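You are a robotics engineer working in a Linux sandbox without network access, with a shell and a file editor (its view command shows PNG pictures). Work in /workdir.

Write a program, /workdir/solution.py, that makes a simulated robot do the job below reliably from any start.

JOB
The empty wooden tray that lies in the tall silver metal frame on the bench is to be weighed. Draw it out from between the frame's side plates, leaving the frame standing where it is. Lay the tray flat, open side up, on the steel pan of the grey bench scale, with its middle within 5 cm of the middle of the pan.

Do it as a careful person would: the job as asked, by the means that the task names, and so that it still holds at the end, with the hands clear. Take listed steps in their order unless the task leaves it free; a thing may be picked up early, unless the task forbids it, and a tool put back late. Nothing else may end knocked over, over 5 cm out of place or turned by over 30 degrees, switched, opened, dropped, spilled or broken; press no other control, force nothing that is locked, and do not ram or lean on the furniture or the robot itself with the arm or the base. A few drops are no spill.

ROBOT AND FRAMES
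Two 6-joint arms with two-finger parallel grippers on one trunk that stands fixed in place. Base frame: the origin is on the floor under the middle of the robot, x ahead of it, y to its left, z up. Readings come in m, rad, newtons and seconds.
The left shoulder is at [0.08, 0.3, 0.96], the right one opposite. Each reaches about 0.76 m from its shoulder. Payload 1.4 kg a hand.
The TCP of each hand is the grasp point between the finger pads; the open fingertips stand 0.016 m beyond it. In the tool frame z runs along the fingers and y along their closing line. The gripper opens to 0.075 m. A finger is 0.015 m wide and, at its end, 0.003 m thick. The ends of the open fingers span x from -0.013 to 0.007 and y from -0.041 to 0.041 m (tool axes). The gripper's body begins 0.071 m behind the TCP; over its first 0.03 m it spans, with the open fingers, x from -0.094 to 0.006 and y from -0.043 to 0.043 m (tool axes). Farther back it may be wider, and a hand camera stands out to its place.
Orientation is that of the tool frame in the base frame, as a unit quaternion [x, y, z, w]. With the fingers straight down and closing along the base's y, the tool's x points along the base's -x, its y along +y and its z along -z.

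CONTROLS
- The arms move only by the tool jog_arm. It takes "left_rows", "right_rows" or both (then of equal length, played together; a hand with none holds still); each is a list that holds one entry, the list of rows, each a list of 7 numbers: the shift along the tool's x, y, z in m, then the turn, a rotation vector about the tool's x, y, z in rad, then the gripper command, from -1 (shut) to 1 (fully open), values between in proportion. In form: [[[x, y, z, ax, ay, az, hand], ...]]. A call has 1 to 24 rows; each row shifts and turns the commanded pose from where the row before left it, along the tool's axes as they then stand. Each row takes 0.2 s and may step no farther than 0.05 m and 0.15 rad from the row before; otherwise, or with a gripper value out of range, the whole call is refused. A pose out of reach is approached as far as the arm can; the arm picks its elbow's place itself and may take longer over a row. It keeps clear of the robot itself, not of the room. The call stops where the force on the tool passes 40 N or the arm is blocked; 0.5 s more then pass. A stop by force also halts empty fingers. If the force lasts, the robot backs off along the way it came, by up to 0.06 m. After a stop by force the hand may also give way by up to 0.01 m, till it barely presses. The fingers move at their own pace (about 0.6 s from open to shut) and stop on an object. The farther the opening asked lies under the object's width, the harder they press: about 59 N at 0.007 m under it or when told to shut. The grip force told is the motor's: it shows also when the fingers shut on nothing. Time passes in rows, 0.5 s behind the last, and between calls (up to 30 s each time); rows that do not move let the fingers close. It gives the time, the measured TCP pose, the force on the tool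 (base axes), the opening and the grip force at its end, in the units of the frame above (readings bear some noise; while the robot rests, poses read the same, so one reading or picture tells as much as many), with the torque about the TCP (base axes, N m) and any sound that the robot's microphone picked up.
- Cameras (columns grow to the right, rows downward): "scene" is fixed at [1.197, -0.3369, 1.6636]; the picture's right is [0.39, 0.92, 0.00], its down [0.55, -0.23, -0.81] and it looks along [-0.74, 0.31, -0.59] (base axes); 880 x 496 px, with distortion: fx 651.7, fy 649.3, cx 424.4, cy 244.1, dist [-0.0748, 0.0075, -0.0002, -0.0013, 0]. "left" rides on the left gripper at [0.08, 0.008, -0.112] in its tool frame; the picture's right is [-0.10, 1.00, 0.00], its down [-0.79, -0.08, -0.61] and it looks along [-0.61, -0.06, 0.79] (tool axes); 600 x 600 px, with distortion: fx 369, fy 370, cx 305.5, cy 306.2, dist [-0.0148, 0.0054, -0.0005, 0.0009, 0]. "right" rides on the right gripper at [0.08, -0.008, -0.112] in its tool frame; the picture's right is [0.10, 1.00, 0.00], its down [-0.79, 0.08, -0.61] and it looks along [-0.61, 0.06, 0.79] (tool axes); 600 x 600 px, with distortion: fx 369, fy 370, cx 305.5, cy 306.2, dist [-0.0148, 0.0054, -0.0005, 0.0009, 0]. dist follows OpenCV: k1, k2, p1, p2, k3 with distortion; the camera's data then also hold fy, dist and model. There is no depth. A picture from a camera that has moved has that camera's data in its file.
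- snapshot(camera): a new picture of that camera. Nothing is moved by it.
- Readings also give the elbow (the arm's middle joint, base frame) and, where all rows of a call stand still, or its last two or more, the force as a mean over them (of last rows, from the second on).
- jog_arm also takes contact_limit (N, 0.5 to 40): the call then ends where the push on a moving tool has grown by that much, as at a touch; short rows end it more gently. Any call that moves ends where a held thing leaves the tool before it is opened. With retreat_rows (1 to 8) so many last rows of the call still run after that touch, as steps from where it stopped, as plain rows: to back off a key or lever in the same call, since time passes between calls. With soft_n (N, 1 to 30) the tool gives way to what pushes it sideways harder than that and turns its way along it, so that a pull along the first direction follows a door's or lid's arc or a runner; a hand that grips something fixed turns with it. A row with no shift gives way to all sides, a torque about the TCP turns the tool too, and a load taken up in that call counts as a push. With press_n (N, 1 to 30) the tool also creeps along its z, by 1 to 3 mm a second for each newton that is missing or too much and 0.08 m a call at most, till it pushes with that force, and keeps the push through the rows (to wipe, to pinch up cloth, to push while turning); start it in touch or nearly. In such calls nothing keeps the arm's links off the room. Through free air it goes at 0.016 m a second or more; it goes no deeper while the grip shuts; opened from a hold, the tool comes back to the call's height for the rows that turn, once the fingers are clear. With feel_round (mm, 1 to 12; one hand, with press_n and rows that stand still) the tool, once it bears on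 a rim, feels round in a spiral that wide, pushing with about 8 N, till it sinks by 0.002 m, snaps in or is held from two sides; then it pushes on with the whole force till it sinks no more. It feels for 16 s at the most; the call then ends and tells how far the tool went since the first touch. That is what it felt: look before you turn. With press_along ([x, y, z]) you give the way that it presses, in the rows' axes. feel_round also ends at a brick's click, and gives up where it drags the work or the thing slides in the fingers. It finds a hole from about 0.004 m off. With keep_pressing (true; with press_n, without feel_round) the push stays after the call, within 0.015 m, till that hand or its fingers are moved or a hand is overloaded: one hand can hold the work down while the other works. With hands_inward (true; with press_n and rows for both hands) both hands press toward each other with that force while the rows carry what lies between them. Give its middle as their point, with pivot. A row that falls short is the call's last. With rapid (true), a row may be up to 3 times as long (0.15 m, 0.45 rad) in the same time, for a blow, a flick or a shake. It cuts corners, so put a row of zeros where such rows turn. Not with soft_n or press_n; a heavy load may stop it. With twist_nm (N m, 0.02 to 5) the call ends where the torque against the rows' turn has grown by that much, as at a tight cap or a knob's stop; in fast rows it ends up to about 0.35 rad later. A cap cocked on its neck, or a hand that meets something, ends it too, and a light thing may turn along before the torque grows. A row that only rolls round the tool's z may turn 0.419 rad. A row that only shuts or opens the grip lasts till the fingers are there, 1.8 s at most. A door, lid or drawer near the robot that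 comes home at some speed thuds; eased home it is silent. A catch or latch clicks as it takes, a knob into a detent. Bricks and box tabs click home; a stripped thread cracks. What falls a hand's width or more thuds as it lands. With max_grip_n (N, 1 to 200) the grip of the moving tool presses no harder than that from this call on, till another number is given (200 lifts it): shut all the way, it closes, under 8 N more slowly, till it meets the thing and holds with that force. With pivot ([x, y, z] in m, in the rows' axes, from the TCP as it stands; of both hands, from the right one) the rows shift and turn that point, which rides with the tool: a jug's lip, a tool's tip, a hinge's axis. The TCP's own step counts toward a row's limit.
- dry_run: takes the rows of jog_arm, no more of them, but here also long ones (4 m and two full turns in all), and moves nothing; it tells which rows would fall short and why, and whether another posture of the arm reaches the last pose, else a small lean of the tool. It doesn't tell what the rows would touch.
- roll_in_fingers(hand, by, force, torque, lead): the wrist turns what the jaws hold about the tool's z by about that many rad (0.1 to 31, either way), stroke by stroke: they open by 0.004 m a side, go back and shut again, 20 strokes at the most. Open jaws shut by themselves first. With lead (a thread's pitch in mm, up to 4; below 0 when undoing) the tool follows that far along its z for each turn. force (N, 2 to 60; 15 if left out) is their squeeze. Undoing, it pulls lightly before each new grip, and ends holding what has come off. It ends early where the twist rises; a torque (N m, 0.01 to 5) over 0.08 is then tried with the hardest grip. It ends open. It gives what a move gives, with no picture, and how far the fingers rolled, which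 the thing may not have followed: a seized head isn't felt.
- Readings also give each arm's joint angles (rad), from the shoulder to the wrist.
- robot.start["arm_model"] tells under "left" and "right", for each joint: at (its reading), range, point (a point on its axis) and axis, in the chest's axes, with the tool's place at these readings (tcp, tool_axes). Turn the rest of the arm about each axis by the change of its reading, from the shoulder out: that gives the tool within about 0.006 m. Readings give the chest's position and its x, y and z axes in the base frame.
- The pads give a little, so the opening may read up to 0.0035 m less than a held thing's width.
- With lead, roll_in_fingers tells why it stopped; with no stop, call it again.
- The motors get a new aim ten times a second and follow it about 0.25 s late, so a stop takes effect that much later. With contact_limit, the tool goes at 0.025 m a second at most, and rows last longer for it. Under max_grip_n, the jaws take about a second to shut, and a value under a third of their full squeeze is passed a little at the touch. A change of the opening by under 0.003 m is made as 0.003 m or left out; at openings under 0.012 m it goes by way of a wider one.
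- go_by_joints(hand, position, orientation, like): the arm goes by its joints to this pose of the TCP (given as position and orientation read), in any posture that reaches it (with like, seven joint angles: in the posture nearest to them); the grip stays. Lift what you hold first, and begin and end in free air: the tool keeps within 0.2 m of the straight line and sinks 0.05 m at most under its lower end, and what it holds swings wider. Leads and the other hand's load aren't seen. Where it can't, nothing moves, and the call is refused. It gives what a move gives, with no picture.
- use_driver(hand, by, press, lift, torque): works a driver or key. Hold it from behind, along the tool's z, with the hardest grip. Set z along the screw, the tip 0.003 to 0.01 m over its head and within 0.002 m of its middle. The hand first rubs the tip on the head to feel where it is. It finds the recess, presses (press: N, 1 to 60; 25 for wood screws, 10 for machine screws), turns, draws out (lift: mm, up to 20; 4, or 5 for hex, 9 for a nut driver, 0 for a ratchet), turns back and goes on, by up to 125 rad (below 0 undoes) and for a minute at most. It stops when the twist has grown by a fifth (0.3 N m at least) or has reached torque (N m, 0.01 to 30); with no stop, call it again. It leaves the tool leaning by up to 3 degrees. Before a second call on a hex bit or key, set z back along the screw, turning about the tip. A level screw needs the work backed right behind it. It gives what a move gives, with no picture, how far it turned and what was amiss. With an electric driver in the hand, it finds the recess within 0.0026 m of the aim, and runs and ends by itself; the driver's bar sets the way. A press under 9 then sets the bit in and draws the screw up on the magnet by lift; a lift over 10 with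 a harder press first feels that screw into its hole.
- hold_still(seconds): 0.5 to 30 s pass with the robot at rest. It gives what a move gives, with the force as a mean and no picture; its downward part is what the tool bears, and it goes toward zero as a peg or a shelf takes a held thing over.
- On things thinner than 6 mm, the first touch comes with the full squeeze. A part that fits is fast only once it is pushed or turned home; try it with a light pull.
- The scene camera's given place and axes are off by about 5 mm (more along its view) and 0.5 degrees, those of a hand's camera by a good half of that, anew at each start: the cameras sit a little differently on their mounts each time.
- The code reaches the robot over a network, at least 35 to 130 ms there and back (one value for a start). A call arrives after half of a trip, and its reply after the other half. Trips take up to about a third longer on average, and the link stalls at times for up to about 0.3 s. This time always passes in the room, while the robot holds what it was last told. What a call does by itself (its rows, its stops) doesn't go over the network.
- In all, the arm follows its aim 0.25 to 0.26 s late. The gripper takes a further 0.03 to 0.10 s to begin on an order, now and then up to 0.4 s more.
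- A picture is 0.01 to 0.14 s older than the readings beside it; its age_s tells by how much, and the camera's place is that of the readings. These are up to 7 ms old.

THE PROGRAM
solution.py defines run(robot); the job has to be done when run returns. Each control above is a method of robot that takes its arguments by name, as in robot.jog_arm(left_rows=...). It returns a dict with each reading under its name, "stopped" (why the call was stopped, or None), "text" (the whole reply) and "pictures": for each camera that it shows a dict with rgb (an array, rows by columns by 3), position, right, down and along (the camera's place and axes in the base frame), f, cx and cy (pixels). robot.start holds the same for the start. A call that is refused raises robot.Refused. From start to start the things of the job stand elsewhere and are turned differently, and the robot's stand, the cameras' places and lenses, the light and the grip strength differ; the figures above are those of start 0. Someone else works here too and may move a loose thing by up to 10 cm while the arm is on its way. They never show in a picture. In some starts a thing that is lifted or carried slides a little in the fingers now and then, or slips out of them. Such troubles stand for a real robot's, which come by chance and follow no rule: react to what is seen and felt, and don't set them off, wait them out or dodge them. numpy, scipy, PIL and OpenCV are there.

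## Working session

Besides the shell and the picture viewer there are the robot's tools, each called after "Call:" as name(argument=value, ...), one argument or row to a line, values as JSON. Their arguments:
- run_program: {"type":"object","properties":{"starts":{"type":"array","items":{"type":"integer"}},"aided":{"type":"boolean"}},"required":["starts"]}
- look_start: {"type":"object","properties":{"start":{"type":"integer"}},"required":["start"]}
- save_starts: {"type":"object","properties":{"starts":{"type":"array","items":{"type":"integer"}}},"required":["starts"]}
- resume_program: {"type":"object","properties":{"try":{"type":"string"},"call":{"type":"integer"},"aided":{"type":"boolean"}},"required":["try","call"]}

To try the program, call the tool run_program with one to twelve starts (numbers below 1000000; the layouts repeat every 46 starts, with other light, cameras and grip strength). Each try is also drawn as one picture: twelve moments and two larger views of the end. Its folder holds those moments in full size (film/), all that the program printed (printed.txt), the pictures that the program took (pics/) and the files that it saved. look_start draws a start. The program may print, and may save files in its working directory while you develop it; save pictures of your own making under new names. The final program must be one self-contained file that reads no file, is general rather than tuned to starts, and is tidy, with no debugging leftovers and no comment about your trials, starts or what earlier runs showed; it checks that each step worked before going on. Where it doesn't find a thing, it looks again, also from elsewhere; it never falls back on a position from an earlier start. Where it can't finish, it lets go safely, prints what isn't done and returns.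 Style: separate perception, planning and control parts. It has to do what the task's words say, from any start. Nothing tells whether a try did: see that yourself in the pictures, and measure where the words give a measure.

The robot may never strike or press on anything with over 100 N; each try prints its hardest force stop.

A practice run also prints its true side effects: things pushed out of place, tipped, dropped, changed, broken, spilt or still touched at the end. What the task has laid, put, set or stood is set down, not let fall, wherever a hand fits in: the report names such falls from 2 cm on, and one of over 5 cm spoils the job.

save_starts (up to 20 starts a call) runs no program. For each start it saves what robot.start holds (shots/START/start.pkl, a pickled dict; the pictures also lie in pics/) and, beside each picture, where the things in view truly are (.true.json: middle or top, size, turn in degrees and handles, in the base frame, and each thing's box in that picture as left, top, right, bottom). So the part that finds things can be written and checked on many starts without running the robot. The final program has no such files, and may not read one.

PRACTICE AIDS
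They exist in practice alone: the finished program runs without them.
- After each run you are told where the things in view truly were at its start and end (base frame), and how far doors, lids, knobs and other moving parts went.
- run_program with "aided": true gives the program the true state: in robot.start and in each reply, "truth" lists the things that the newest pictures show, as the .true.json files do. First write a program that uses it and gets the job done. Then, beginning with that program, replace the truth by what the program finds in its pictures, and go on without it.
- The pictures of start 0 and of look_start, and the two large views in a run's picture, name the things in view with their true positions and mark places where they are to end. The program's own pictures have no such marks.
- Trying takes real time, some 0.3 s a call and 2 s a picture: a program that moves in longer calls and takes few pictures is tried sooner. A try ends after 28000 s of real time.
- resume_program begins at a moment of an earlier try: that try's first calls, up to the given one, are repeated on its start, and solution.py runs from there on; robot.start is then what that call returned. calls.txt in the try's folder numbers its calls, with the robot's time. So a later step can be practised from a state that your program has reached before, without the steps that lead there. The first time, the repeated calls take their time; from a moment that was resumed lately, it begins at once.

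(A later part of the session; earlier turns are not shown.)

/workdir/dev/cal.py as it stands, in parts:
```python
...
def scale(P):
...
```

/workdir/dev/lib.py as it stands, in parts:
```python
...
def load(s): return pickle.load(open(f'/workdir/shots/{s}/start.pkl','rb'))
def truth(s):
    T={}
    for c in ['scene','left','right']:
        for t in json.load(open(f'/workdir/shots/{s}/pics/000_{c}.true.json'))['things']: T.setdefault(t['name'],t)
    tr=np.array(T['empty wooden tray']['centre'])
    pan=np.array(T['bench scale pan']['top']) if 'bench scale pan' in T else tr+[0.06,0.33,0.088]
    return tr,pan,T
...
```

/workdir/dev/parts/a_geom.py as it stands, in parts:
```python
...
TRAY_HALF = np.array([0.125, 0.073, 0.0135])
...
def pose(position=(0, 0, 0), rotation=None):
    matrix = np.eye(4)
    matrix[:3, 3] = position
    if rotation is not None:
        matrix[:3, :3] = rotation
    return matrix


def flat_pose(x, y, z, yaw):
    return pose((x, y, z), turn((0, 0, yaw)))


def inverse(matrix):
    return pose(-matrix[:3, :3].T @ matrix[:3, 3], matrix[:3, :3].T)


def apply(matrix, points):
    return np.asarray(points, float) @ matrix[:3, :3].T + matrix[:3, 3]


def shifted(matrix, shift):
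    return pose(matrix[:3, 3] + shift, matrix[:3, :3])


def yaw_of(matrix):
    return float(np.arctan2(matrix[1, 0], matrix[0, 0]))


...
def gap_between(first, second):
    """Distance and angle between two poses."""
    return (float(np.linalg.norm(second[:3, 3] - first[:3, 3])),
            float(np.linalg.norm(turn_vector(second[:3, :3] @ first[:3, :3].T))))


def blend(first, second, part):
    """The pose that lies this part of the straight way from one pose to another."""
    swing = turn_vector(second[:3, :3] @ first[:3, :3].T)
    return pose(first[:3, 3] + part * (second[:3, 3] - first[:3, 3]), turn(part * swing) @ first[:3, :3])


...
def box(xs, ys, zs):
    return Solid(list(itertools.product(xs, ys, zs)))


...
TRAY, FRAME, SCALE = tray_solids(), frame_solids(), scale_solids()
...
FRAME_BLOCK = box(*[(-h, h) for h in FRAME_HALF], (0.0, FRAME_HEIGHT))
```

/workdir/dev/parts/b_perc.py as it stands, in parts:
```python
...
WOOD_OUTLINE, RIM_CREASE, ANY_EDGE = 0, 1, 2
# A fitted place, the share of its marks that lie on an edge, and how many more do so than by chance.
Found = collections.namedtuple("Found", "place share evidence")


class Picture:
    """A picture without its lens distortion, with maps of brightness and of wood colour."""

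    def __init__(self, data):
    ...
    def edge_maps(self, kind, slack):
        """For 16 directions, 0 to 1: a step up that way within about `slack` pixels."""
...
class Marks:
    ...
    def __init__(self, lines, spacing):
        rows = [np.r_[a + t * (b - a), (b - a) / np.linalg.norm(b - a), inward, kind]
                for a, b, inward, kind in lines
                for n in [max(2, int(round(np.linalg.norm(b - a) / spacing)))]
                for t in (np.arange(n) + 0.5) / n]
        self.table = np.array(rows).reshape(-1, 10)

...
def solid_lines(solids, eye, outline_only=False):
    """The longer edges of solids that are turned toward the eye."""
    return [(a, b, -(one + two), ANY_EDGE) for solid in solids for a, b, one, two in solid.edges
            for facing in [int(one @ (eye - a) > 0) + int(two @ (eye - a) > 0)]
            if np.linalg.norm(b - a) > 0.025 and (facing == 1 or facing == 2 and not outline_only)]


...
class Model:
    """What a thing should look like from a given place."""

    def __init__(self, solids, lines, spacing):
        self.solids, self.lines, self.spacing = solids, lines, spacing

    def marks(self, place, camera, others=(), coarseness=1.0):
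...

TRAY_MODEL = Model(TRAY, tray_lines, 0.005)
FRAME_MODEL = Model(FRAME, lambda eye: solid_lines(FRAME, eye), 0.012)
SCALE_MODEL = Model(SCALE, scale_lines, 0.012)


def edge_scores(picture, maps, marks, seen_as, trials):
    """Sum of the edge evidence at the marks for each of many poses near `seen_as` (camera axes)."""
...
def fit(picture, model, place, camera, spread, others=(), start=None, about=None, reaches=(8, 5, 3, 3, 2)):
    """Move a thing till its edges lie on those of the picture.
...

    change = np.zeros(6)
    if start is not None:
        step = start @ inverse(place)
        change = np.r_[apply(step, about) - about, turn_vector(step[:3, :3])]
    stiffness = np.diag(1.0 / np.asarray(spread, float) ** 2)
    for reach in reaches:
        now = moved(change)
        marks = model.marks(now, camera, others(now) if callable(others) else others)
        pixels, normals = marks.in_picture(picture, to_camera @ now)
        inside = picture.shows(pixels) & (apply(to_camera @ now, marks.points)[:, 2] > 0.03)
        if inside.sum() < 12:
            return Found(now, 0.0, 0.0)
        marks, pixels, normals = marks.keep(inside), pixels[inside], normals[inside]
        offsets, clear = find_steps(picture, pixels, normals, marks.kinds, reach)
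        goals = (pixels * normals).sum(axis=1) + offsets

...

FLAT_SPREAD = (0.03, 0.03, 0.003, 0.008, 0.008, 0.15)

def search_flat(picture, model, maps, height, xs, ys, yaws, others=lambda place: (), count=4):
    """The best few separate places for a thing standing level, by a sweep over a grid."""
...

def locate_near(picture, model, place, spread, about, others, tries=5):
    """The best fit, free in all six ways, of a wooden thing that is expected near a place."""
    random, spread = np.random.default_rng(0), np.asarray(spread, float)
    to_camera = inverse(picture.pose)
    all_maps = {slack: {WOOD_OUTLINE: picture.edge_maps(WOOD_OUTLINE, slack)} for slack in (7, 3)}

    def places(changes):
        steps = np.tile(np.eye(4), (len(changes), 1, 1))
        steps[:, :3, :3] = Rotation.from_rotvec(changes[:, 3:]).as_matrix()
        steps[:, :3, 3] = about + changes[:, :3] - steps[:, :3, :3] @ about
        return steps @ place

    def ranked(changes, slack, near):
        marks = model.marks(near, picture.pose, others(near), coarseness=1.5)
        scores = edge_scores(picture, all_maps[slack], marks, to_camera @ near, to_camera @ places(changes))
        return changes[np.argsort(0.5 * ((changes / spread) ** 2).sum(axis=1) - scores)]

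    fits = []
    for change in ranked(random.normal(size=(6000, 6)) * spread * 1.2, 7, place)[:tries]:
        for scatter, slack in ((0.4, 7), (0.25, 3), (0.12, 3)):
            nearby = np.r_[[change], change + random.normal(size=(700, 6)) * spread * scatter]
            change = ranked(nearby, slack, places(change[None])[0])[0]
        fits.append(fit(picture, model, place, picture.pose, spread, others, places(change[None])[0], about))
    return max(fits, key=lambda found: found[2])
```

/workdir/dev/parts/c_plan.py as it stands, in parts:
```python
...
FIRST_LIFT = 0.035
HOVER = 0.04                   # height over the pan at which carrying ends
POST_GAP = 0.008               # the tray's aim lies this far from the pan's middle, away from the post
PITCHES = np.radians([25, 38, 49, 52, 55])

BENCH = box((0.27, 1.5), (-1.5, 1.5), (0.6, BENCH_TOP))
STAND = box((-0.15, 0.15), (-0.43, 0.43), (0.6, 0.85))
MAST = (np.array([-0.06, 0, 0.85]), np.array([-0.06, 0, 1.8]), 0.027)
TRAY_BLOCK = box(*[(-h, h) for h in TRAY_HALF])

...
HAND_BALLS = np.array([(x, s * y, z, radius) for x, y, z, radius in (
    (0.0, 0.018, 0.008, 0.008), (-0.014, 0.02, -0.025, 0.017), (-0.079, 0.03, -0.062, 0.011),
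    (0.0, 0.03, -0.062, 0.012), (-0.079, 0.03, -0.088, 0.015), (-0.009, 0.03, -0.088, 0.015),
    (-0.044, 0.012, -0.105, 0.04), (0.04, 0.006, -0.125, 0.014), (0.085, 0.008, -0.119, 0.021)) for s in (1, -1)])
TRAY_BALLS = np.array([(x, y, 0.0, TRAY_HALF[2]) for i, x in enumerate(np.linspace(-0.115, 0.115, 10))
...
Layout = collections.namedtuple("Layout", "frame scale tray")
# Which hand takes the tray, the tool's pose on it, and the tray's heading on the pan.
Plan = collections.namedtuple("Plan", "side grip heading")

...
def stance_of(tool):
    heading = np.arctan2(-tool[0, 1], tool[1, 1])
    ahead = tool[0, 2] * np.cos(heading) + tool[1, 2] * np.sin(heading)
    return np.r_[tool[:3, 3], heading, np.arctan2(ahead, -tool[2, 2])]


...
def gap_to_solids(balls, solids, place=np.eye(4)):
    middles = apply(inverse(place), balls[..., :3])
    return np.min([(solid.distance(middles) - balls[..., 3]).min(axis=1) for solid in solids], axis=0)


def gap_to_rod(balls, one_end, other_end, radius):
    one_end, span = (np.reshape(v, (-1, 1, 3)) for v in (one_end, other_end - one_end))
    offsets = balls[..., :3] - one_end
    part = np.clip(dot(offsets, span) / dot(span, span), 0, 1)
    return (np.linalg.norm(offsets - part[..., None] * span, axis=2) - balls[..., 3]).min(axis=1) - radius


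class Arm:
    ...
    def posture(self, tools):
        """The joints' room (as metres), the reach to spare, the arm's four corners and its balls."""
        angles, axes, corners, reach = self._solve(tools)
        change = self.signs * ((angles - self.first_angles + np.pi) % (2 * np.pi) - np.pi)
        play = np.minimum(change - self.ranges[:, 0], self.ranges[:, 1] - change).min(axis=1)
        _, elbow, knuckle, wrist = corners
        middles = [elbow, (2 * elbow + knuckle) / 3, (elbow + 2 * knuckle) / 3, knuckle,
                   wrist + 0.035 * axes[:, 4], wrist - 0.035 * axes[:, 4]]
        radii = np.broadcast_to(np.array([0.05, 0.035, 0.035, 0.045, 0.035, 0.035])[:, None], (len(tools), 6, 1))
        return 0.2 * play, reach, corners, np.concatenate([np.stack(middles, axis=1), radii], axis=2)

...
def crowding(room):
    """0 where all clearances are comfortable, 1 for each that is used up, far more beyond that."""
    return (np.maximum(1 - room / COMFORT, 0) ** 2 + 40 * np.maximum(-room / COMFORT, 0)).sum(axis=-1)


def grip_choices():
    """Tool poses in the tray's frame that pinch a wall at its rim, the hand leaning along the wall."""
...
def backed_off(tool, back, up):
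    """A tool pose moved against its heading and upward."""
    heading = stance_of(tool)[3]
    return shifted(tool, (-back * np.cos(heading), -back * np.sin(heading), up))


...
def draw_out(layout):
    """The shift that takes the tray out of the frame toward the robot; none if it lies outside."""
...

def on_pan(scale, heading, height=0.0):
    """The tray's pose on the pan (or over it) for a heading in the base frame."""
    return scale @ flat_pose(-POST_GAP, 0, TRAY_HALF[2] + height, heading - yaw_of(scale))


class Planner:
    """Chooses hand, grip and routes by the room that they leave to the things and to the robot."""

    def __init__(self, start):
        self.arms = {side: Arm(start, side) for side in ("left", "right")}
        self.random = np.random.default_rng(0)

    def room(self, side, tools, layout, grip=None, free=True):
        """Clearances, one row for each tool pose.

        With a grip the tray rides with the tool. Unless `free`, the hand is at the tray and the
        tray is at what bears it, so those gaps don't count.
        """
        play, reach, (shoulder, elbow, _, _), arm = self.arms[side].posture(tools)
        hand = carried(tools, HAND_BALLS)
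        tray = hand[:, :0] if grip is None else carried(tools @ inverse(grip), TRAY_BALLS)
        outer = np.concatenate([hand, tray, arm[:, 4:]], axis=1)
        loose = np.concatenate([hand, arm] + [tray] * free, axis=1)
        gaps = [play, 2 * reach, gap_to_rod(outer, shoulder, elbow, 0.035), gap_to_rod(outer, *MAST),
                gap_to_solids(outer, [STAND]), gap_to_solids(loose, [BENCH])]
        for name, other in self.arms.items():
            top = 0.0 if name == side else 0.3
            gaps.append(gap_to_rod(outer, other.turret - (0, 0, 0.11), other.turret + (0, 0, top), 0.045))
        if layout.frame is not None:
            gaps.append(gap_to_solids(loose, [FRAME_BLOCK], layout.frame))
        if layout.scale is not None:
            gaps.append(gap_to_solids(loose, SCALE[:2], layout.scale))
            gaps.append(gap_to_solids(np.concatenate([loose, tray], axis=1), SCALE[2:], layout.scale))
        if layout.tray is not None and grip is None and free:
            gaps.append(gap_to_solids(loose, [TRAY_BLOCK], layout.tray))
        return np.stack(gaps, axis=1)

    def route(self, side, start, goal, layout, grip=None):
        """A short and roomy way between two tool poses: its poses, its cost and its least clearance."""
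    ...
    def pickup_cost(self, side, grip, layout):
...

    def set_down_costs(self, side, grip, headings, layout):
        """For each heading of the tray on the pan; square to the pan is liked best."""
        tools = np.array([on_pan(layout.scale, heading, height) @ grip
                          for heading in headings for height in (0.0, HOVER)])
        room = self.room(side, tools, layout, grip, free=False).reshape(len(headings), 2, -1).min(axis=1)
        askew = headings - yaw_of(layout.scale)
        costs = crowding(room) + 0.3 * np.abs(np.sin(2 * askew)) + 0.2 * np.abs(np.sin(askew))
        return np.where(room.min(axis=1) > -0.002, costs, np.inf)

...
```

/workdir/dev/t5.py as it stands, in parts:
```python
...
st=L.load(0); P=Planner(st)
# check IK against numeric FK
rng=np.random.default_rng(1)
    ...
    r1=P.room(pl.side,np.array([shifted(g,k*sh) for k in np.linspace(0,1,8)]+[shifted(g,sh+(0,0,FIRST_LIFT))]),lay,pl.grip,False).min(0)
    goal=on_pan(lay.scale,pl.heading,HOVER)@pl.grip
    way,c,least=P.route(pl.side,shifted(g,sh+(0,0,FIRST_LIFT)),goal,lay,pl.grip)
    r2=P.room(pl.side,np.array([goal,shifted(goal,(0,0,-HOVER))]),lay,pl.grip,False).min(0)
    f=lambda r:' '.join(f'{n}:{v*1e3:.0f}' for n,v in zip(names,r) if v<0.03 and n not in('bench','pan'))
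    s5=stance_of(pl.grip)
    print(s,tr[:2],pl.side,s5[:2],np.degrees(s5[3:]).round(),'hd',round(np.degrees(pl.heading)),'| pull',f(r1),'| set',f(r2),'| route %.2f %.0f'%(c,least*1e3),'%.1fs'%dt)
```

```bash
cd /workdir/dev; python3 - <<'EOF'
p='parts/c_plan.py'; s=open(p).read()
s=s.replace('''HOVER = 0.04                   # height over the pan at which carrying ends
''','''HOVER = 0.04                   # height over the pan at which carrying ends
''')
s=s.replace('''PITCHES = np.radians([25, 38, 49, 52, 55])
''','''PITCHES = np.radians([25, 38, 49, 52, 55])
SHORTFALLS = (0.0, 0.01, 0.02, 0.035, 0.055, 0.075)
WELL_CENTRED = 0.032           # a tray farther than this from the pan's middle is taken up again
''')
s=s.replace('''STAND = box((-0.15, 0.15), (-0.43, 0.43), (0.6, 0.85))
MAST = (np.array([-0.06, 0, 0.85]), np.array([-0.06, 0, 1.8]), 0.027)
''','''STAND = box((-0.15, 0.155), (-0.43, 0.43), (0.6, 0.855))
MAST = box((-0.09, -0.026), (-0.032, 0.032), (0.85, 1.8))
''')
s=s.replace("(-0.079, 0.03, -0.062, 0.011)","(-0.083, 0.03, -0.058, 0.01)").replace("(0.085, 0.008, -0.119, 0.021)","(0.084, 0.009, -0.123, 0.022)")
s=s.replace("[0.05, 0.035, 0.035, 0.045, 0.035, 0.035]","[0.05, 0.035, 0.035, 0.045, 0.04, 0.04]")
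s=s.replace('''gap_to_rod(outer, shoulder, elbow, 0.035), gap_to_rod(outer, *MAST),''','''gap_to_rod(outer, shoulder, elbow, 0.047), gap_to_solids(outer, [MAST]),''')
s=s.replace("other.turret + (0, 0, top), 0.045))","other.turret + (0, 0, top), 0.055))")
s=s.replace('''# Which hand takes the tray, the tool's pose on it, and the tray's heading on the pan.
Plan = collections.namedtuple("Plan", "side grip heading")''','''# Which hand takes the tray, the tool's pose on it, and the tray's pose on the pan in the scale's axes.
Plan = collections.namedtuple("Plan", "side grip spot")''')
a=s.index("def on_pan"); b=s.index("class Planner")
s=s[:a]+'''def hovering(tool):
    """Where carrying ends, for a tool that is to set the tray down at this pose."""
    return backed_off(tool, 0.025, HOVER)


'''+s[b:]
a=s.index("    def set_down_costs")
s=s[:a]+'''    def best_spot(self, side, grip, layout):
        """The cost and the pose (scale's axes) of the best place on the pan: central, square and in easy reach."""
        toward_arm = apply(inverse(layout.scale), self.arms[side].turret)[:2]
        toward_arm /= np.linalg.norm(toward_arm)
        shorts, yaws = np.array(list(itertools.product(SHORTFALLS, np.radians(np.arange(-180, 180, 10))))).T
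        middles = (-POST_GAP, 0) + np.outer(shorts, toward_arm)
        spots = np.array([flat_pose(x, y, TRAY_HALF[2], yaw) for (x, y), yaw in zip(middles, yaws)])
        tools = np.array([(tool, hovering(tool)) for tool in layout.scale @ spots @ grip]).reshape(-1, 4, 4)
        room = self.room(side, tools, layout, grip, free=False).reshape(len(spots), 2, -1).min(axis=1)
        turned = np.abs((yaws + yaw_of(layout.scale) - yaw_of(layout.tray) + np.pi) % (2 * np.pi) - np.pi)
        off_centre = np.linalg.norm(middles, axis=1)
        costs = (crowding(room) + 0.3 * np.abs(np.sin(2 * yaws)) + 0.2 * np.abs(np.sin(yaws)) + 0.2 * turned
                 + 20 * off_centre + 0.6 * (off_centre > WELL_CENTRED - 0.005) + 100 * (room.min(axis=1) < -0.002))
        return costs.min(), spots[costs.argmin()]

    def choose(self, layout, shunned=()):
        """The best plan to bring the tray to the pan, or None; plans like the shunned ones come last."""
        options = []
        for side, grip in itertools.product(self.arms, grip_choices()):
            cost = self.pickup_cost(side, grip, layout)
            if np.isfinite(cost):
                spot_cost, spot = self.best_spot(side, grip, layout)
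                plan = Plan(side, grip, spot)
                cost += spot_cost + 5 * np.linalg.norm(grip[:2, 3]) + 0.5 * sum(alike(plan, old) for old in shunned)
                options.append((cost, plan))
        tried, routed = [], []
        for cost, plan in sorted(options, key=lambda option: option[0]):
            if cost > 100 or len(routed) == 3 or any(alike(plan, other) for other in tried):
                continue
            tried.append(plan)
            lifted = shifted(layout.tray @ plan.grip, draw_out(layout) + (0, 0, FIRST_LIFT))
            _, length, least = self.route(plan.side, lifted, hovering(layout.scale @ plan.spot @ plan.grip),
                                          layout, plan.grip)
            if least > -0.003:
                routed.append((cost + length, plan))
        return min(routed, key=lambda option: option[0])[1] if routed else None
'''
s=s.replace('''class Planner:''','''def alike(plan, other):
    return plan.side == other.side and gap_between(plan.grip, other.grip)[0] < 0.02


class Planner:''')
open(p,'w').write(s)
p='t5.py'; s=open(p).read()
a=s.index("# check IK"); b=s.index("names=")
s=s[:a]+s[b:]
s=s.replace("goal=on_pan(lay.scale,pl.heading,HOVER)@pl.grip","down=lay.scale@pl.spot@pl.grip; goal=hovering(down)").replace("shifted(goal,(0,0,-HOVER))","down").replace("'hd',round(np.degrees(pl.heading))","'hd',round(np.degrees(yaw_of(pl.spot))),(pl.spot[:2,3]*1e3).round()")
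s=s.replace("    s5=stance_of(pl.grip)","    s5=stance_of(pl.grip); W=[shifted(g,sh+(0,0,FIRST_LIFT))]+way; r3=P.room(pl.side,np.array([blend(a,b,k) for a,b in zip(W,W[1:]) for k in np.linspace(0,1,10)]),lay,pl.grip).min(0)")
s=s.replace("'%.1fs'%dt)","f(r3),'%.1fs'%dt)")
open(p,'w').write(s)
EOF
python3 t5.py
```

```text
0 [0.507 0.07 ] left [-0.0995 -0.0705] [-0. 52.] hd 0 [-8.  0.] | pull stand:29 frame:18 | set  | route 0.82 18 play:19 mast:24 frame:14 3.9s
1 [ 0.63  -0.241] right [-0.0995 -0.0705] [-0. 52.] hd 10 [-8.  0.] | pull upper:24 frame:18 | set reach:28 | route 0.71 18 reach:28 upper:22 frame:14 2.7s
2 [ 0.518 -0.03 ] left [-0.0995  0.0705] [-0. 52.] hd 0 [-8.  0.] | pull stand:29 frame:18 | set  | route 0.64 19 frame:14 3.9s
3 [0.481 0.02 ] left [-0.0995  0.0705] [-0. 52.] hd 0 [-8.  0.] | pull mast:28 stand:29 frame:18 | set  | route 0.77 18 play:25 mast:28 frame:14 4.1s
4 [0.517 0.07 ] left [-0.0995 -0.0705] [-0. 52.] hd 0 [-8.  0.] | pull stand:29 frame:18 | set  | route 0.72 18 play:22 frame:14 4.0s
5 [ 0.58  -0.275] right [-0.0995  0.0705] [-0. 52.] hd 20 [-8.  0.] | pull upper:19 tR:30 frame:18 | set post:27 | route 0.60 20 upper:19 tR:30 frame:14 1.4s
6 [0.498 0.02 ] left [-0.0995  0.0705] [-0. 52.] hd 0 [-8.  0.] | pull stand:29 frame:18 | set  | route 0.71 21 frame:14 4.0s
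7 [ 0.614 -0.13 ] left [-0.0995  0.0705] [-0. 52.] hd 0 [-8.  0.] | pull frame:18 | set  | route 0.60 21 frame:14 4.0s
8 [ 0.555 -0.18 ] left [-0.0995  0.0705] [-0. 52.] hd 0 [-8.  0.] | pull frame:18 | set  | route 0.59 20 frame:14 3.9s
9 [ 0.675 -0.13 ] left [-0.0995  0.0705] [-0. 52.] hd 0 [-8.  0.] | pull frame:18 | set  | route 0.59 21 frame:14 3.8s
10 [ 0.46 -0.08] right [-0.0971 -0.0705] [-0. 55.] hd 10 [-14.  -8.] | pull stand:29 frame:17 | set  | route 0.59 19 frame:15 4.0s
11 [ 0.479 -0.13 ] left [-0.0995  0.0705] [-0. 52.] hd 0 [-8.  0.] | pull mast:26 stand:29 frame:18 | set  | route 0.73 15 mast:26 frame:14 3.9s
12 [ 0.587 -0.13 ] left [-0.0995  0.0705] [-0. 52.] hd 0 [-8.  0.] | pull frame:18 | set  | route 0.61 21 frame:14 3.7s
13 [0.518 0.02 ] left [-0.0995  0.0705] [-0. 52.] hd 0 [-8.  0.] | pull stand:29 frame:18 | set  | route 0.69 24 frame:14 3.8s
14 [0.503 0.02 ] left [-0.0995  0.0705] [-0. 52.] hd 0 [-8.  0.] | pull stand:29 frame:18 | set  | route 0.68 20 frame:14 3.8s
15 [ 0.605 -0.18 ] left [-0.0995  0.0705] [-0. 52.] hd 0 [-8.  0.] | pull frame:18 | set  | route 0.61 22 frame:14 3.8s
16 [ 0.63  -0.034] left [-0.0995  0.0705] [-0. 52.] hd 0 [-8.  0.] | pull frame:18 | set  | route 0.60 21 frame:14 3.7s
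17 [0.495 0.02 ] left [-0.0995  0.0705] [-0. 52.] hd 0 [-8.  0.] | pull stand:29 frame:18 | set  | route 0.77 19 frame:14 3.8s
18 [ 0.546 -0.03 ] left [-0.0995  0.0705] [-0. 52.] hd 0 [-8.  0.] | pull frame:18 | set  | route 0.66 20 frame:14 3.9s
19 [0.494 0.12 ] left [-0.0995 -0.0705] [-0. 52.] hd 0 [-8.  0.] | pull stand:29 frame:18 | set  | route 1.01 10 play:17 frame:11 4.0s
20 [ 0.537 -0.03 ] left [-0.0995  0.0705] [-0. 52.] hd 0 [-8.  0.] | pull frame:18 | set  | route 0.65 21 frame:14 3.9s
21 [0.497 0.02 ] left [-0.0995  0.0705] [-0. 52.] hd 0 [-8.  0.] | pull stand:29 frame:18 | set  | route 0.70 20 frame:14 4.0s
22 [ 0.521 -0.08 ] left [-0.0995  0.0705] [-0. 52.] hd 0 [-8.  0.] | pull stand:29 frame:18 | set  | route 0.63 24 frame:14 3.9s
23 [ 0.68  -0.276] right [-0.0971 -0.0705] [-0. 55.] hd 10 [-17.  -5.] | pull frame:17 | set reach:25 | route 0.59 19 reach:27 frame:14 2.7s
24 [ 0.665 -0.18 ] left [-0.0971  0.0705] [-0. 55.] hd 0 [-8.  0.] | pull reach:1 frame:17 | set  | route 0.61 23 frame:14 3.7s
25 [0.508 0.07 ] left [-0.0995 -0.0705] [-0. 52.] hd 0 [-8.  0.] | pull stand:29 frame:18 | set  | route 0.78 17 frame:14 4.0s
26 [ 0.463 -0.08 ] right [-0.0995 -0.0705] [-0. 52.] hd 20 [-8.  0.] | pull stand:29 frame:18 | set post:27 | route 0.58 19 frame:14 3.8s
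27 [ 0.63  -0.242] right [-0.0995 -0.0705] [-0. 52.] hd 10 [-8.  0.] | pull upper:24 frame:18 | set reach:28 | route 0.69 16 reach:28 upper:24 frame:14 2.4s
28 [ 0.624 -0.13 ] left [-0.0995  0.0705] [-0. 52.] hd 0 [-8.  0.] | pull frame:18 | set  | route 0.60 23 frame:14 3.5s
29 [0.502 0.02 ] left [-0.0995  0.0705] [-0. 52.] hd 0 [-8.  0.] | pull stand:29 frame:18 | set  | route 0.69 21 upper:29 frame:14 3.6s
30 [ 0.467 -0.23 ] left [-0.0971  0.0705] [-0. 55.] hd 0 [-8.  0.] | pull play:29 stand:29 tR:11 frame:17 | set  | route 0.95 10 play:29 mast:23 tR:10 frame:15 3.7s
31 [ 0.544 -0.13 ] left [-0.0995  0.0705] [-0. 52.] hd 0 [-8.  0.] | pull frame:18 | set  | route 0.62 21 frame:14 3.9s
32 [ 0.658 -0.03 ] left [-0.0995  0.0705] [-0. 52.] hd 0 [-8.  0.] | pull frame:18 | set  | route 0.61 22 frame:14 3.9s
33 [0.511 0.07 ] left [-0.0995 -0.0705] [-0. 52.] hd 0 [-8.  0.] | pull stand:29 frame:18 | set  | route 0.74 19 mast:21 frame:14 4.0s
```

```bash
cd /workdir/dev; python3 - <<'EOF'
p='parts/b_perc.py'; s=open(p).read()
a=s.index("FLAT_SPREAD =")
b=s.index("def locate_near")
s=s[:a]+'''def search_flat(picture, model, height, xs, ys, yaws, others, count):
    """The best few separate places for a thing standing level, by a sweep over a grid."""
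    to_camera, maps = inverse(picture.pose), {model.kind: picture.edge_maps(model.kind, 2)}
    scores = np.zeros((len(xs), len(ys), len(yaws)))
    patches = [np.array_split(np.arange(len(axis)), max(1, int(np.ptp(axis) / 0.25))) for axis in (xs, ys)]
    for rows, columns, k in itertools.product(*patches, range(len(yaws))):
        place = flat_pose(xs[rows].mean(), ys[columns].mean(), height, yaws[k])
        marks = model.marks(place, picture.pose, others, coarseness=2.0)
        trials = np.tile(place, (len(rows) * len(columns), 1, 1))
        trials[:, :2, 3] = list(itertools.product(xs[rows], ys[columns]))
        patch = edge_scores(picture, maps, marks, to_camera @ place, to_camera @ trials)
        scores[rows[0]:rows[-1] + 1, columns[0]:columns[-1] + 1, k] = patch.reshape(len(rows), len(columns))
    places = []
    for _ in range(count):
        i, j, k = np.unravel_index(scores.argmax(), scores.shape)
        places.append(flat_pose(xs[i], ys[j], height, yaws[k]))
        scores[np.ix_(np.abs(xs - xs[i]) < 0.02, np.abs(ys - ys[j]) < 0.02, np.abs(yaws - yaws[k]) < 0.2)] = -np.inf
    return places


def fit_flat(picture, model, place, others):
    return fit(picture, model, place, picture.pose, model.spread, others, reaches=(6, 4, 3, 2))


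def locate_flat(picture, model, middle, extent, others, count=6):
    """The best fit of a level thing within an extent (x, y, yaw) either side of a pose."""
    x, y, height = middle[:3, 3]
    xs, ys, yaws = (centre + step * np.arange(-round(size / step), round(size / step) + 1) for centre, size, step
                    in zip((x, y, yaw_of(middle)), extent, (0.01, 0.01, np.radians(5))))
    best = strongest(fit_flat(picture, model, place, others)
                     for place in search_flat(picture, model, height, xs, ys, yaws, others, count))
    for dx, dy, yaw in np.random.default_rng(0).normal(size=(10, 3)) * (0.008, 0.008, 0.04):
        place = flat_pose(best.place[0, 3] + dx, best.place[1, 3] + dy, height, yaw_of(best.place) + yaw)
        best = strongest([best, fit_flat(picture, model, place, others)])
    return best


'''+s[b:]
s=s.replace('''    def __init__(self, solids, lines, spacing):
        self.solids, self.lines, self.spacing = solids, lines, spacing
''','''    def __init__(self, solids, lines, spacing, kind, spread):
        self.solids, self.lines, self.spacing, self.kind, self.spread = solids, lines, spacing, kind, spread
''')
s=s.replace('''TRAY_MODEL = Model(TRAY, tray_lines, 0.005)
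FRAME_MODEL = Model(FRAME, lambda eye: solid_lines(FRAME, eye), 0.012)
SCALE_MODEL = Model(SCALE, scale_lines, 0.012)
''','''LEVEL_SPREAD = (0.03, 0.03, 0.003, 0.008, 0.008, 0.15)
TRAY_MODEL = Model(TRAY, tray_lines, 0.005, WOOD_OUTLINE, LEVEL_SPREAD)
FRAME_MODEL = Model(FRAME, lambda eye: solid_lines(FRAME, eye), 0.012, ANY_EDGE, LEVEL_SPREAD)
SCALE_MODEL = Model(SCALE, scale_lines, 0.012, ANY_EDGE, (0.03, 0.03, 0.004, 0.008, 0.02, 0.15))
''')
s=s.replace('''Found = collections.namedtuple("Found", "place share evidence")
''','''Found = collections.namedtuple("Found", "place share evidence")


def strongest(fits):
    return max(fits, key=lambda found: found.evidence)
''')
s=s.replace("marks = model.marks(now, camera, others(now) if callable(others) else others)","marks = model.marks(now, camera, others(now) if callable(others) else others)")
s=s.replace("return max(fits, key=lambda found: found[2])","return strongest(fits)")
open(p,'w').write(s)
EOF
cat > t1.py <<'EOF'
from vis import *
for s in range(34):
    tr,pan,_=L.truth(s); pic=Picture(L.load(s)['pictures']['scene'])
    t0=time.time()
    F=locate_flat(pic,FRAME_MODEL,pose((.62,.05,.88)),(.33,.65,.7),[],4); fr=F.place
    S=locate_flat(pic,SCALE_MODEL,pose((.62,.05,.985)),(.33,.65,.7),[([FRAME_BLOCK],fr,0.002)],8)
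    T=locate_flat(pic,TRAY_MODEL,flat_pose(*fr[:2,3],.8975,yaw_of(fr)),(.1,.02,.09),[(FRAME,fr,0.002)],4)
    N=locate_flat(pic,TRAY_MODEL,flat_pose(*S.place[:2,3],.9985,0),(.1,.1,1.57),[(FRAME,fr,0.002),(SCALE[2:],S.place,.002)],4)
    f=lambda X,t:'%s %.1f sh %.2f n %d'%(((X.place[:3,3]-t)*1e3).round().astype(int),np.degrees(yaw_of(X.place)),X.share,X.evidence)
    print(s,'S',f(S,pan),'| F',f(F,np.r_[tr[:2],.88]),'| T',f(T,tr),'| F-T',((fr-T.place)[:2,3]*1e3).round(),'S-T',(((S.place-T.place)[:2,3]-(pan-tr)[:2])*1e3).round(),'null %.2f %d'%N[1:],'%.1fs'%(time.time()-t0))
EOF
python3 t1.py
```

```text
0 S [-6  4  0] 0.2 sh 0.72 n 198 | F [-6  8 -2] 0.1 sh 0.65 n 185 | T [-6  8  0] -0.1 sh 0.68 n 120 | F-T [-0.  0.] S-T [-0. -4.] null 0.13 28 6.8s
1 S [-10 -12  -3] 0.4 sh 0.62 n 136 | F [-7 -4 -4] 0.6 sh 0.67 n 166 | T [-4 -3  0] 0.7 sh 0.54 n 84 | F-T [-3. -0.] S-T [-7. -8.] null 0.17 18 5.8s
2 S [3 4 2] -0.0 sh 0.56 n 94 | F [3 6 0] -0.2 sh 0.76 n 200 | T [4 6 0] -0.3 sh 0.70 n 126 | F-T [-1. -1.] S-T [-1. -2.] null 0.18 50 5.9s
3 S [-2  0 -2] 0.6 sh 0.65 n 162 | F [-1 -3  0] 3.9 sh 0.63 n 191 | T [2 2 0] 0.6 sh 0.66 n 91 | F-T [-3. -5.] S-T [-5. -2.] null 0.18 29 6.1s
4 S [  0 -21   1] -0.3 sh 0.68 n 131 | F [ 7 -9  1] -0.1 sh 0.67 n 150 | T [ 7 -5 -2] 0.0 sh 0.92 n 166 | F-T [-0. -4.] S-T [ -7. -16.] null 0.14 24 5.3s
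5 S [5 7 1] -0.9 sh 0.73 n 209 | F [-3 11  0] -0.5 sh 0.78 n 220 | T [-2 11  0] -0.8 sh 0.78 n 149 | F-T [-0. -1.] S-T [ 7. -4.] null 0.12 30 5.8s
6 S [ -6 -11   3] 0.1 sh 0.73 n 180 | F [-7 -7  1] 0.2 sh 0.64 n 183 | T [-8 -5  0] 0.1 sh 0.84 n 117 | F-T [ 1. -2.] S-T [ 2. -6.] null 0.28 72 6.2s
7 S [-17   1   1] 0.1 sh 0.69 n 189 | F [-14  -2   2] 0.6 sh 0.78 n 248 | T [-16  -3   1] 0.9 sh 0.72 n 123 | F-T [2. 1.] S-T [-2.  3.] null 0.25 44 6.1s
8 S [ 3 -5  5] -0.2 sh 0.73 n 189 | F [ 0 -1  4] -0.0 sh 0.68 n 196 | T [-2  1  2] -0.2 sh 0.77 n 127 | F-T [ 2. -2.] S-T [ 5. -6.] null 0.16 28 6.3s
9 S [ -1 -23  -1] 0.7 sh 0.66 n 172 | F [ -1 -19  -3] 0.4 sh 0.82 n 235 | T [  1 -19  -2] 0.5 sh 0.78 n 149 | F-T [-2. -0.] S-T [-2. -4.] null 0.16 42 6.2s
10 S [-6  5  5] 0.5 sh 0.77 n 189 | F [-14  11   0] -7.5 sh 0.45 n 92 | T [-4  6  2] 0.6 sh 0.86 n 161 | F-T [-10.   5.] S-T [-2. -0.] null 0.05 8 6.1s
11 S [ -7 -12  -1] 0.1 sh 0.83 n 215 | F [ -5 -10   0] 0.4 sh 0.75 n 174 | T [-5 -8 -1] 0.3 sh 0.76 n 123 | F-T [ 0. -2.] S-T [-1. -4.] null 0.20 29 6.2s
12 S [-7 -1 -2] 0.1 sh 0.64 n 171 | F [-3 -9  4] 0.2 sh 0.76 n 214 | T [-5 -9  0] 0.4 sh 0.66 n 113 | F-T [ 2. -0.] S-T [-1.  8.] null 0.19 41 5.9s
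13 S [10  0  6] 0.4 sh 0.64 n 165 | F [9 2 4] 0.4 sh 0.69 n 211 | T [10  3  1] 0.0 sh 0.72 n 140 | F-T [-1. -1.] S-T [ 0. -3.] null 0.18 44 6.3s
14 S [3 6 2] -0.3 sh 0.72 n 166 | F [ 1 -2  2] 0.2 sh 0.67 n 156 | T [ 2  5 -1] 0.2 sh 0.95 n 157 | F-T [-1. -6.] S-T [1. 1.] null 0.23 29 6.2s
15 S [ 1 -1  3] 0.4 sh 0.71 n 195 | F [ 0 -1  5] 0.0 sh 0.78 n 193 | T [-1  1  2] -0.1 sh 0.79 n 155 | F-T [ 2. -2.] S-T [ 2. -2.] null 0.13 36 6.8s
16 S [3 3 4] 0.2 sh 0.73 n 194 | F [0 6 0] -0.2 sh 0.74 n 200 | T [ 0  5 -1] 0.3 sh 0.72 n 135 | F-T [-1.  2.] S-T [ 3. -2.] null 0.26 58 7.2s
17 S [-7 -3 -6] 0.4 sh 0.63 n 172 | F [-5 -2 -2] -0.3 sh 0.66 n 217 | T [-6 -1 -2] 0.1 sh 0.72 n 138 | F-T [ 1. -1.] S-T [-1. -2.] null 0.13 31 7.7s
18 S [ 0  1 -1] 0.6 sh 0.68 n 133 | F [ 1  2 -1] 0.2 sh 0.76 n 230 | T [ 3  2 -1] 0.3 sh 0.71 n 125 | F-T [-2. -0.] S-T [-2. -2.] null 0.12 25 6.9s
19 S [-7 -4 10] 0.8 sh 0.72 n 189 | F [-8 -2  6] 0.1 sh 0.71 n 219 | T [-13   1   2] -0.3 sh 0.88 n 144 | F-T [ 6. -3.] S-T [ 6. -4.] null 0.11 25 6.7s
20 S [-12   3   1] -0.0 sh 0.66 n 164 | F [-13   6  -1] 0.1 sh 0.70 n 170 | T [-10   7   0] -0.1 sh 0.62 n 111 | F-T [-3. -1.] S-T [-2. -4.] null 0.19 51 6.8s
21 S [ 0 -9 -4] 0.2 sh 0.67 n 181 | F [-5 -5 -5] -0.1 sh 0.77 n 277 | T [-1 -5 -2] -0.2 sh 0.76 n 145 | F-T [-3. -0.] S-T [ 1. -4.] null 0.10 14 6.3s
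22 S [-17   6   2] 0.3 sh 0.73 n 191 | F [-16   7   0] 0.4 sh 0.65 n 143 | T [-19  10   0] -0.0 sh 0.85 n 128 | F-T [ 3. -3.] S-T [ 2. -4.] null 0.16 41 6.4s
23 S [  3 -12  -2] -0.2 sh 0.68 n 190 | F [  3 -15   0] 0.2 sh 0.77 n 209 | T [  5 -15   0] 0.4 sh 0.74 n 136 | F-T [-2.  0.] S-T [-2.  3.] null 0.14 31 5.9s
24 S [ 4 -3  4] -1.2 sh 0.76 n 219 | F [-1 -8  4] -0.2 sh 0.74 n 205 | T [ 3 -5  1] 0.6 sh 0.78 n 121 | F-T [-5. -2.] S-T [1. 2.] null 0.05 6 6.3s
25 S [ 2 -2  9] 0.2 sh 0.78 n 226 | F [ 0 -1  7] 0.2 sh 0.65 n 180 | T [-6  0  1] 0.1 sh 0.73 n 129 | F-T [ 6. -1.] S-T [ 8. -2.] null 0.14 34 6.1s
26 S [-5 -7  2] 0.9 sh 0.67 n 176 | F [-4 -9  1] 0.3 sh 0.71 n 177 | T [-4 -8  1] 0.1 sh 0.85 n 175 | F-T [-0. -1.] S-T [-1.  1.] null 0.40 107 6.2s
27 S [ 4 -9 -3] 0.5 sh 0.76 n 195 | F [ 4 -4 -5] 0.5 sh 0.70 n 214 | T [ 6 -6  0] 0.4 sh 0.60 n 99 | F-T [-3.  2.] S-T [-3. -2.] null 0.09 18 6.0s
28 S [ 1 -3  5] -0.2 sh 0.62 n 175 | F [ 0 -6  1] -0.1 sh 0.70 n 179 | T [ 0 -9 -1] -0.5 sh 0.95 n 166 | F-T [0. 3.] S-T [2. 6.] null 0.11 30 5.8s
29 S [-7 -2  2] 0.3 sh 0.75 n 209 | F [-7  0  0] 0.4 sh 0.73 n 197 | T [-8  1  1] 0.5 sh 0.80 n 139 | F-T [ 1. -1.] S-T [ 1. -3.] null 0.14 32 5.8s
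30 S [ 1 -4  1] 0.7 sh 0.64 n 159 | F [ 1 -2  0] 0.2 sh 0.79 n 277 | T [ 6 -2  2] 0.4 sh 0.61 n 119 | F-T [-5.  0.] S-T [-5. -2.] null 0.22 55 5.8s
31 S [ 5 -2  0] 0.5 sh 0.64 n 193 | F [ 7 -5  0] 0.6 sh 0.67 n 148 | T [ 6 -9 -3] -0.1 sh 0.86 n 149 | F-T [1. 4.] S-T [-1.  8.] null 0.12 30 5.9s
32 S [-1  4  2] -0.6 sh 0.62 n 127 | F [-5  2  2] -0.1 sh 0.72 n 212 | T [-6  1  1] -0.6 sh 0.71 n 123 | F-T [1. 1.] S-T [5. 3.] null 0.12 22 6.1s
33 S [ 4 -4  4] -0.1 sh 0.62 n 143 | F [ 10 -12  -2] -2.8 sh 0.57 n 143 | T [ 6 -8  1] -0.3 sh 0.79 n 147 | F-T [ 4. -4.] S-T [-2.  4.] null 0.06 15 5.9s
```

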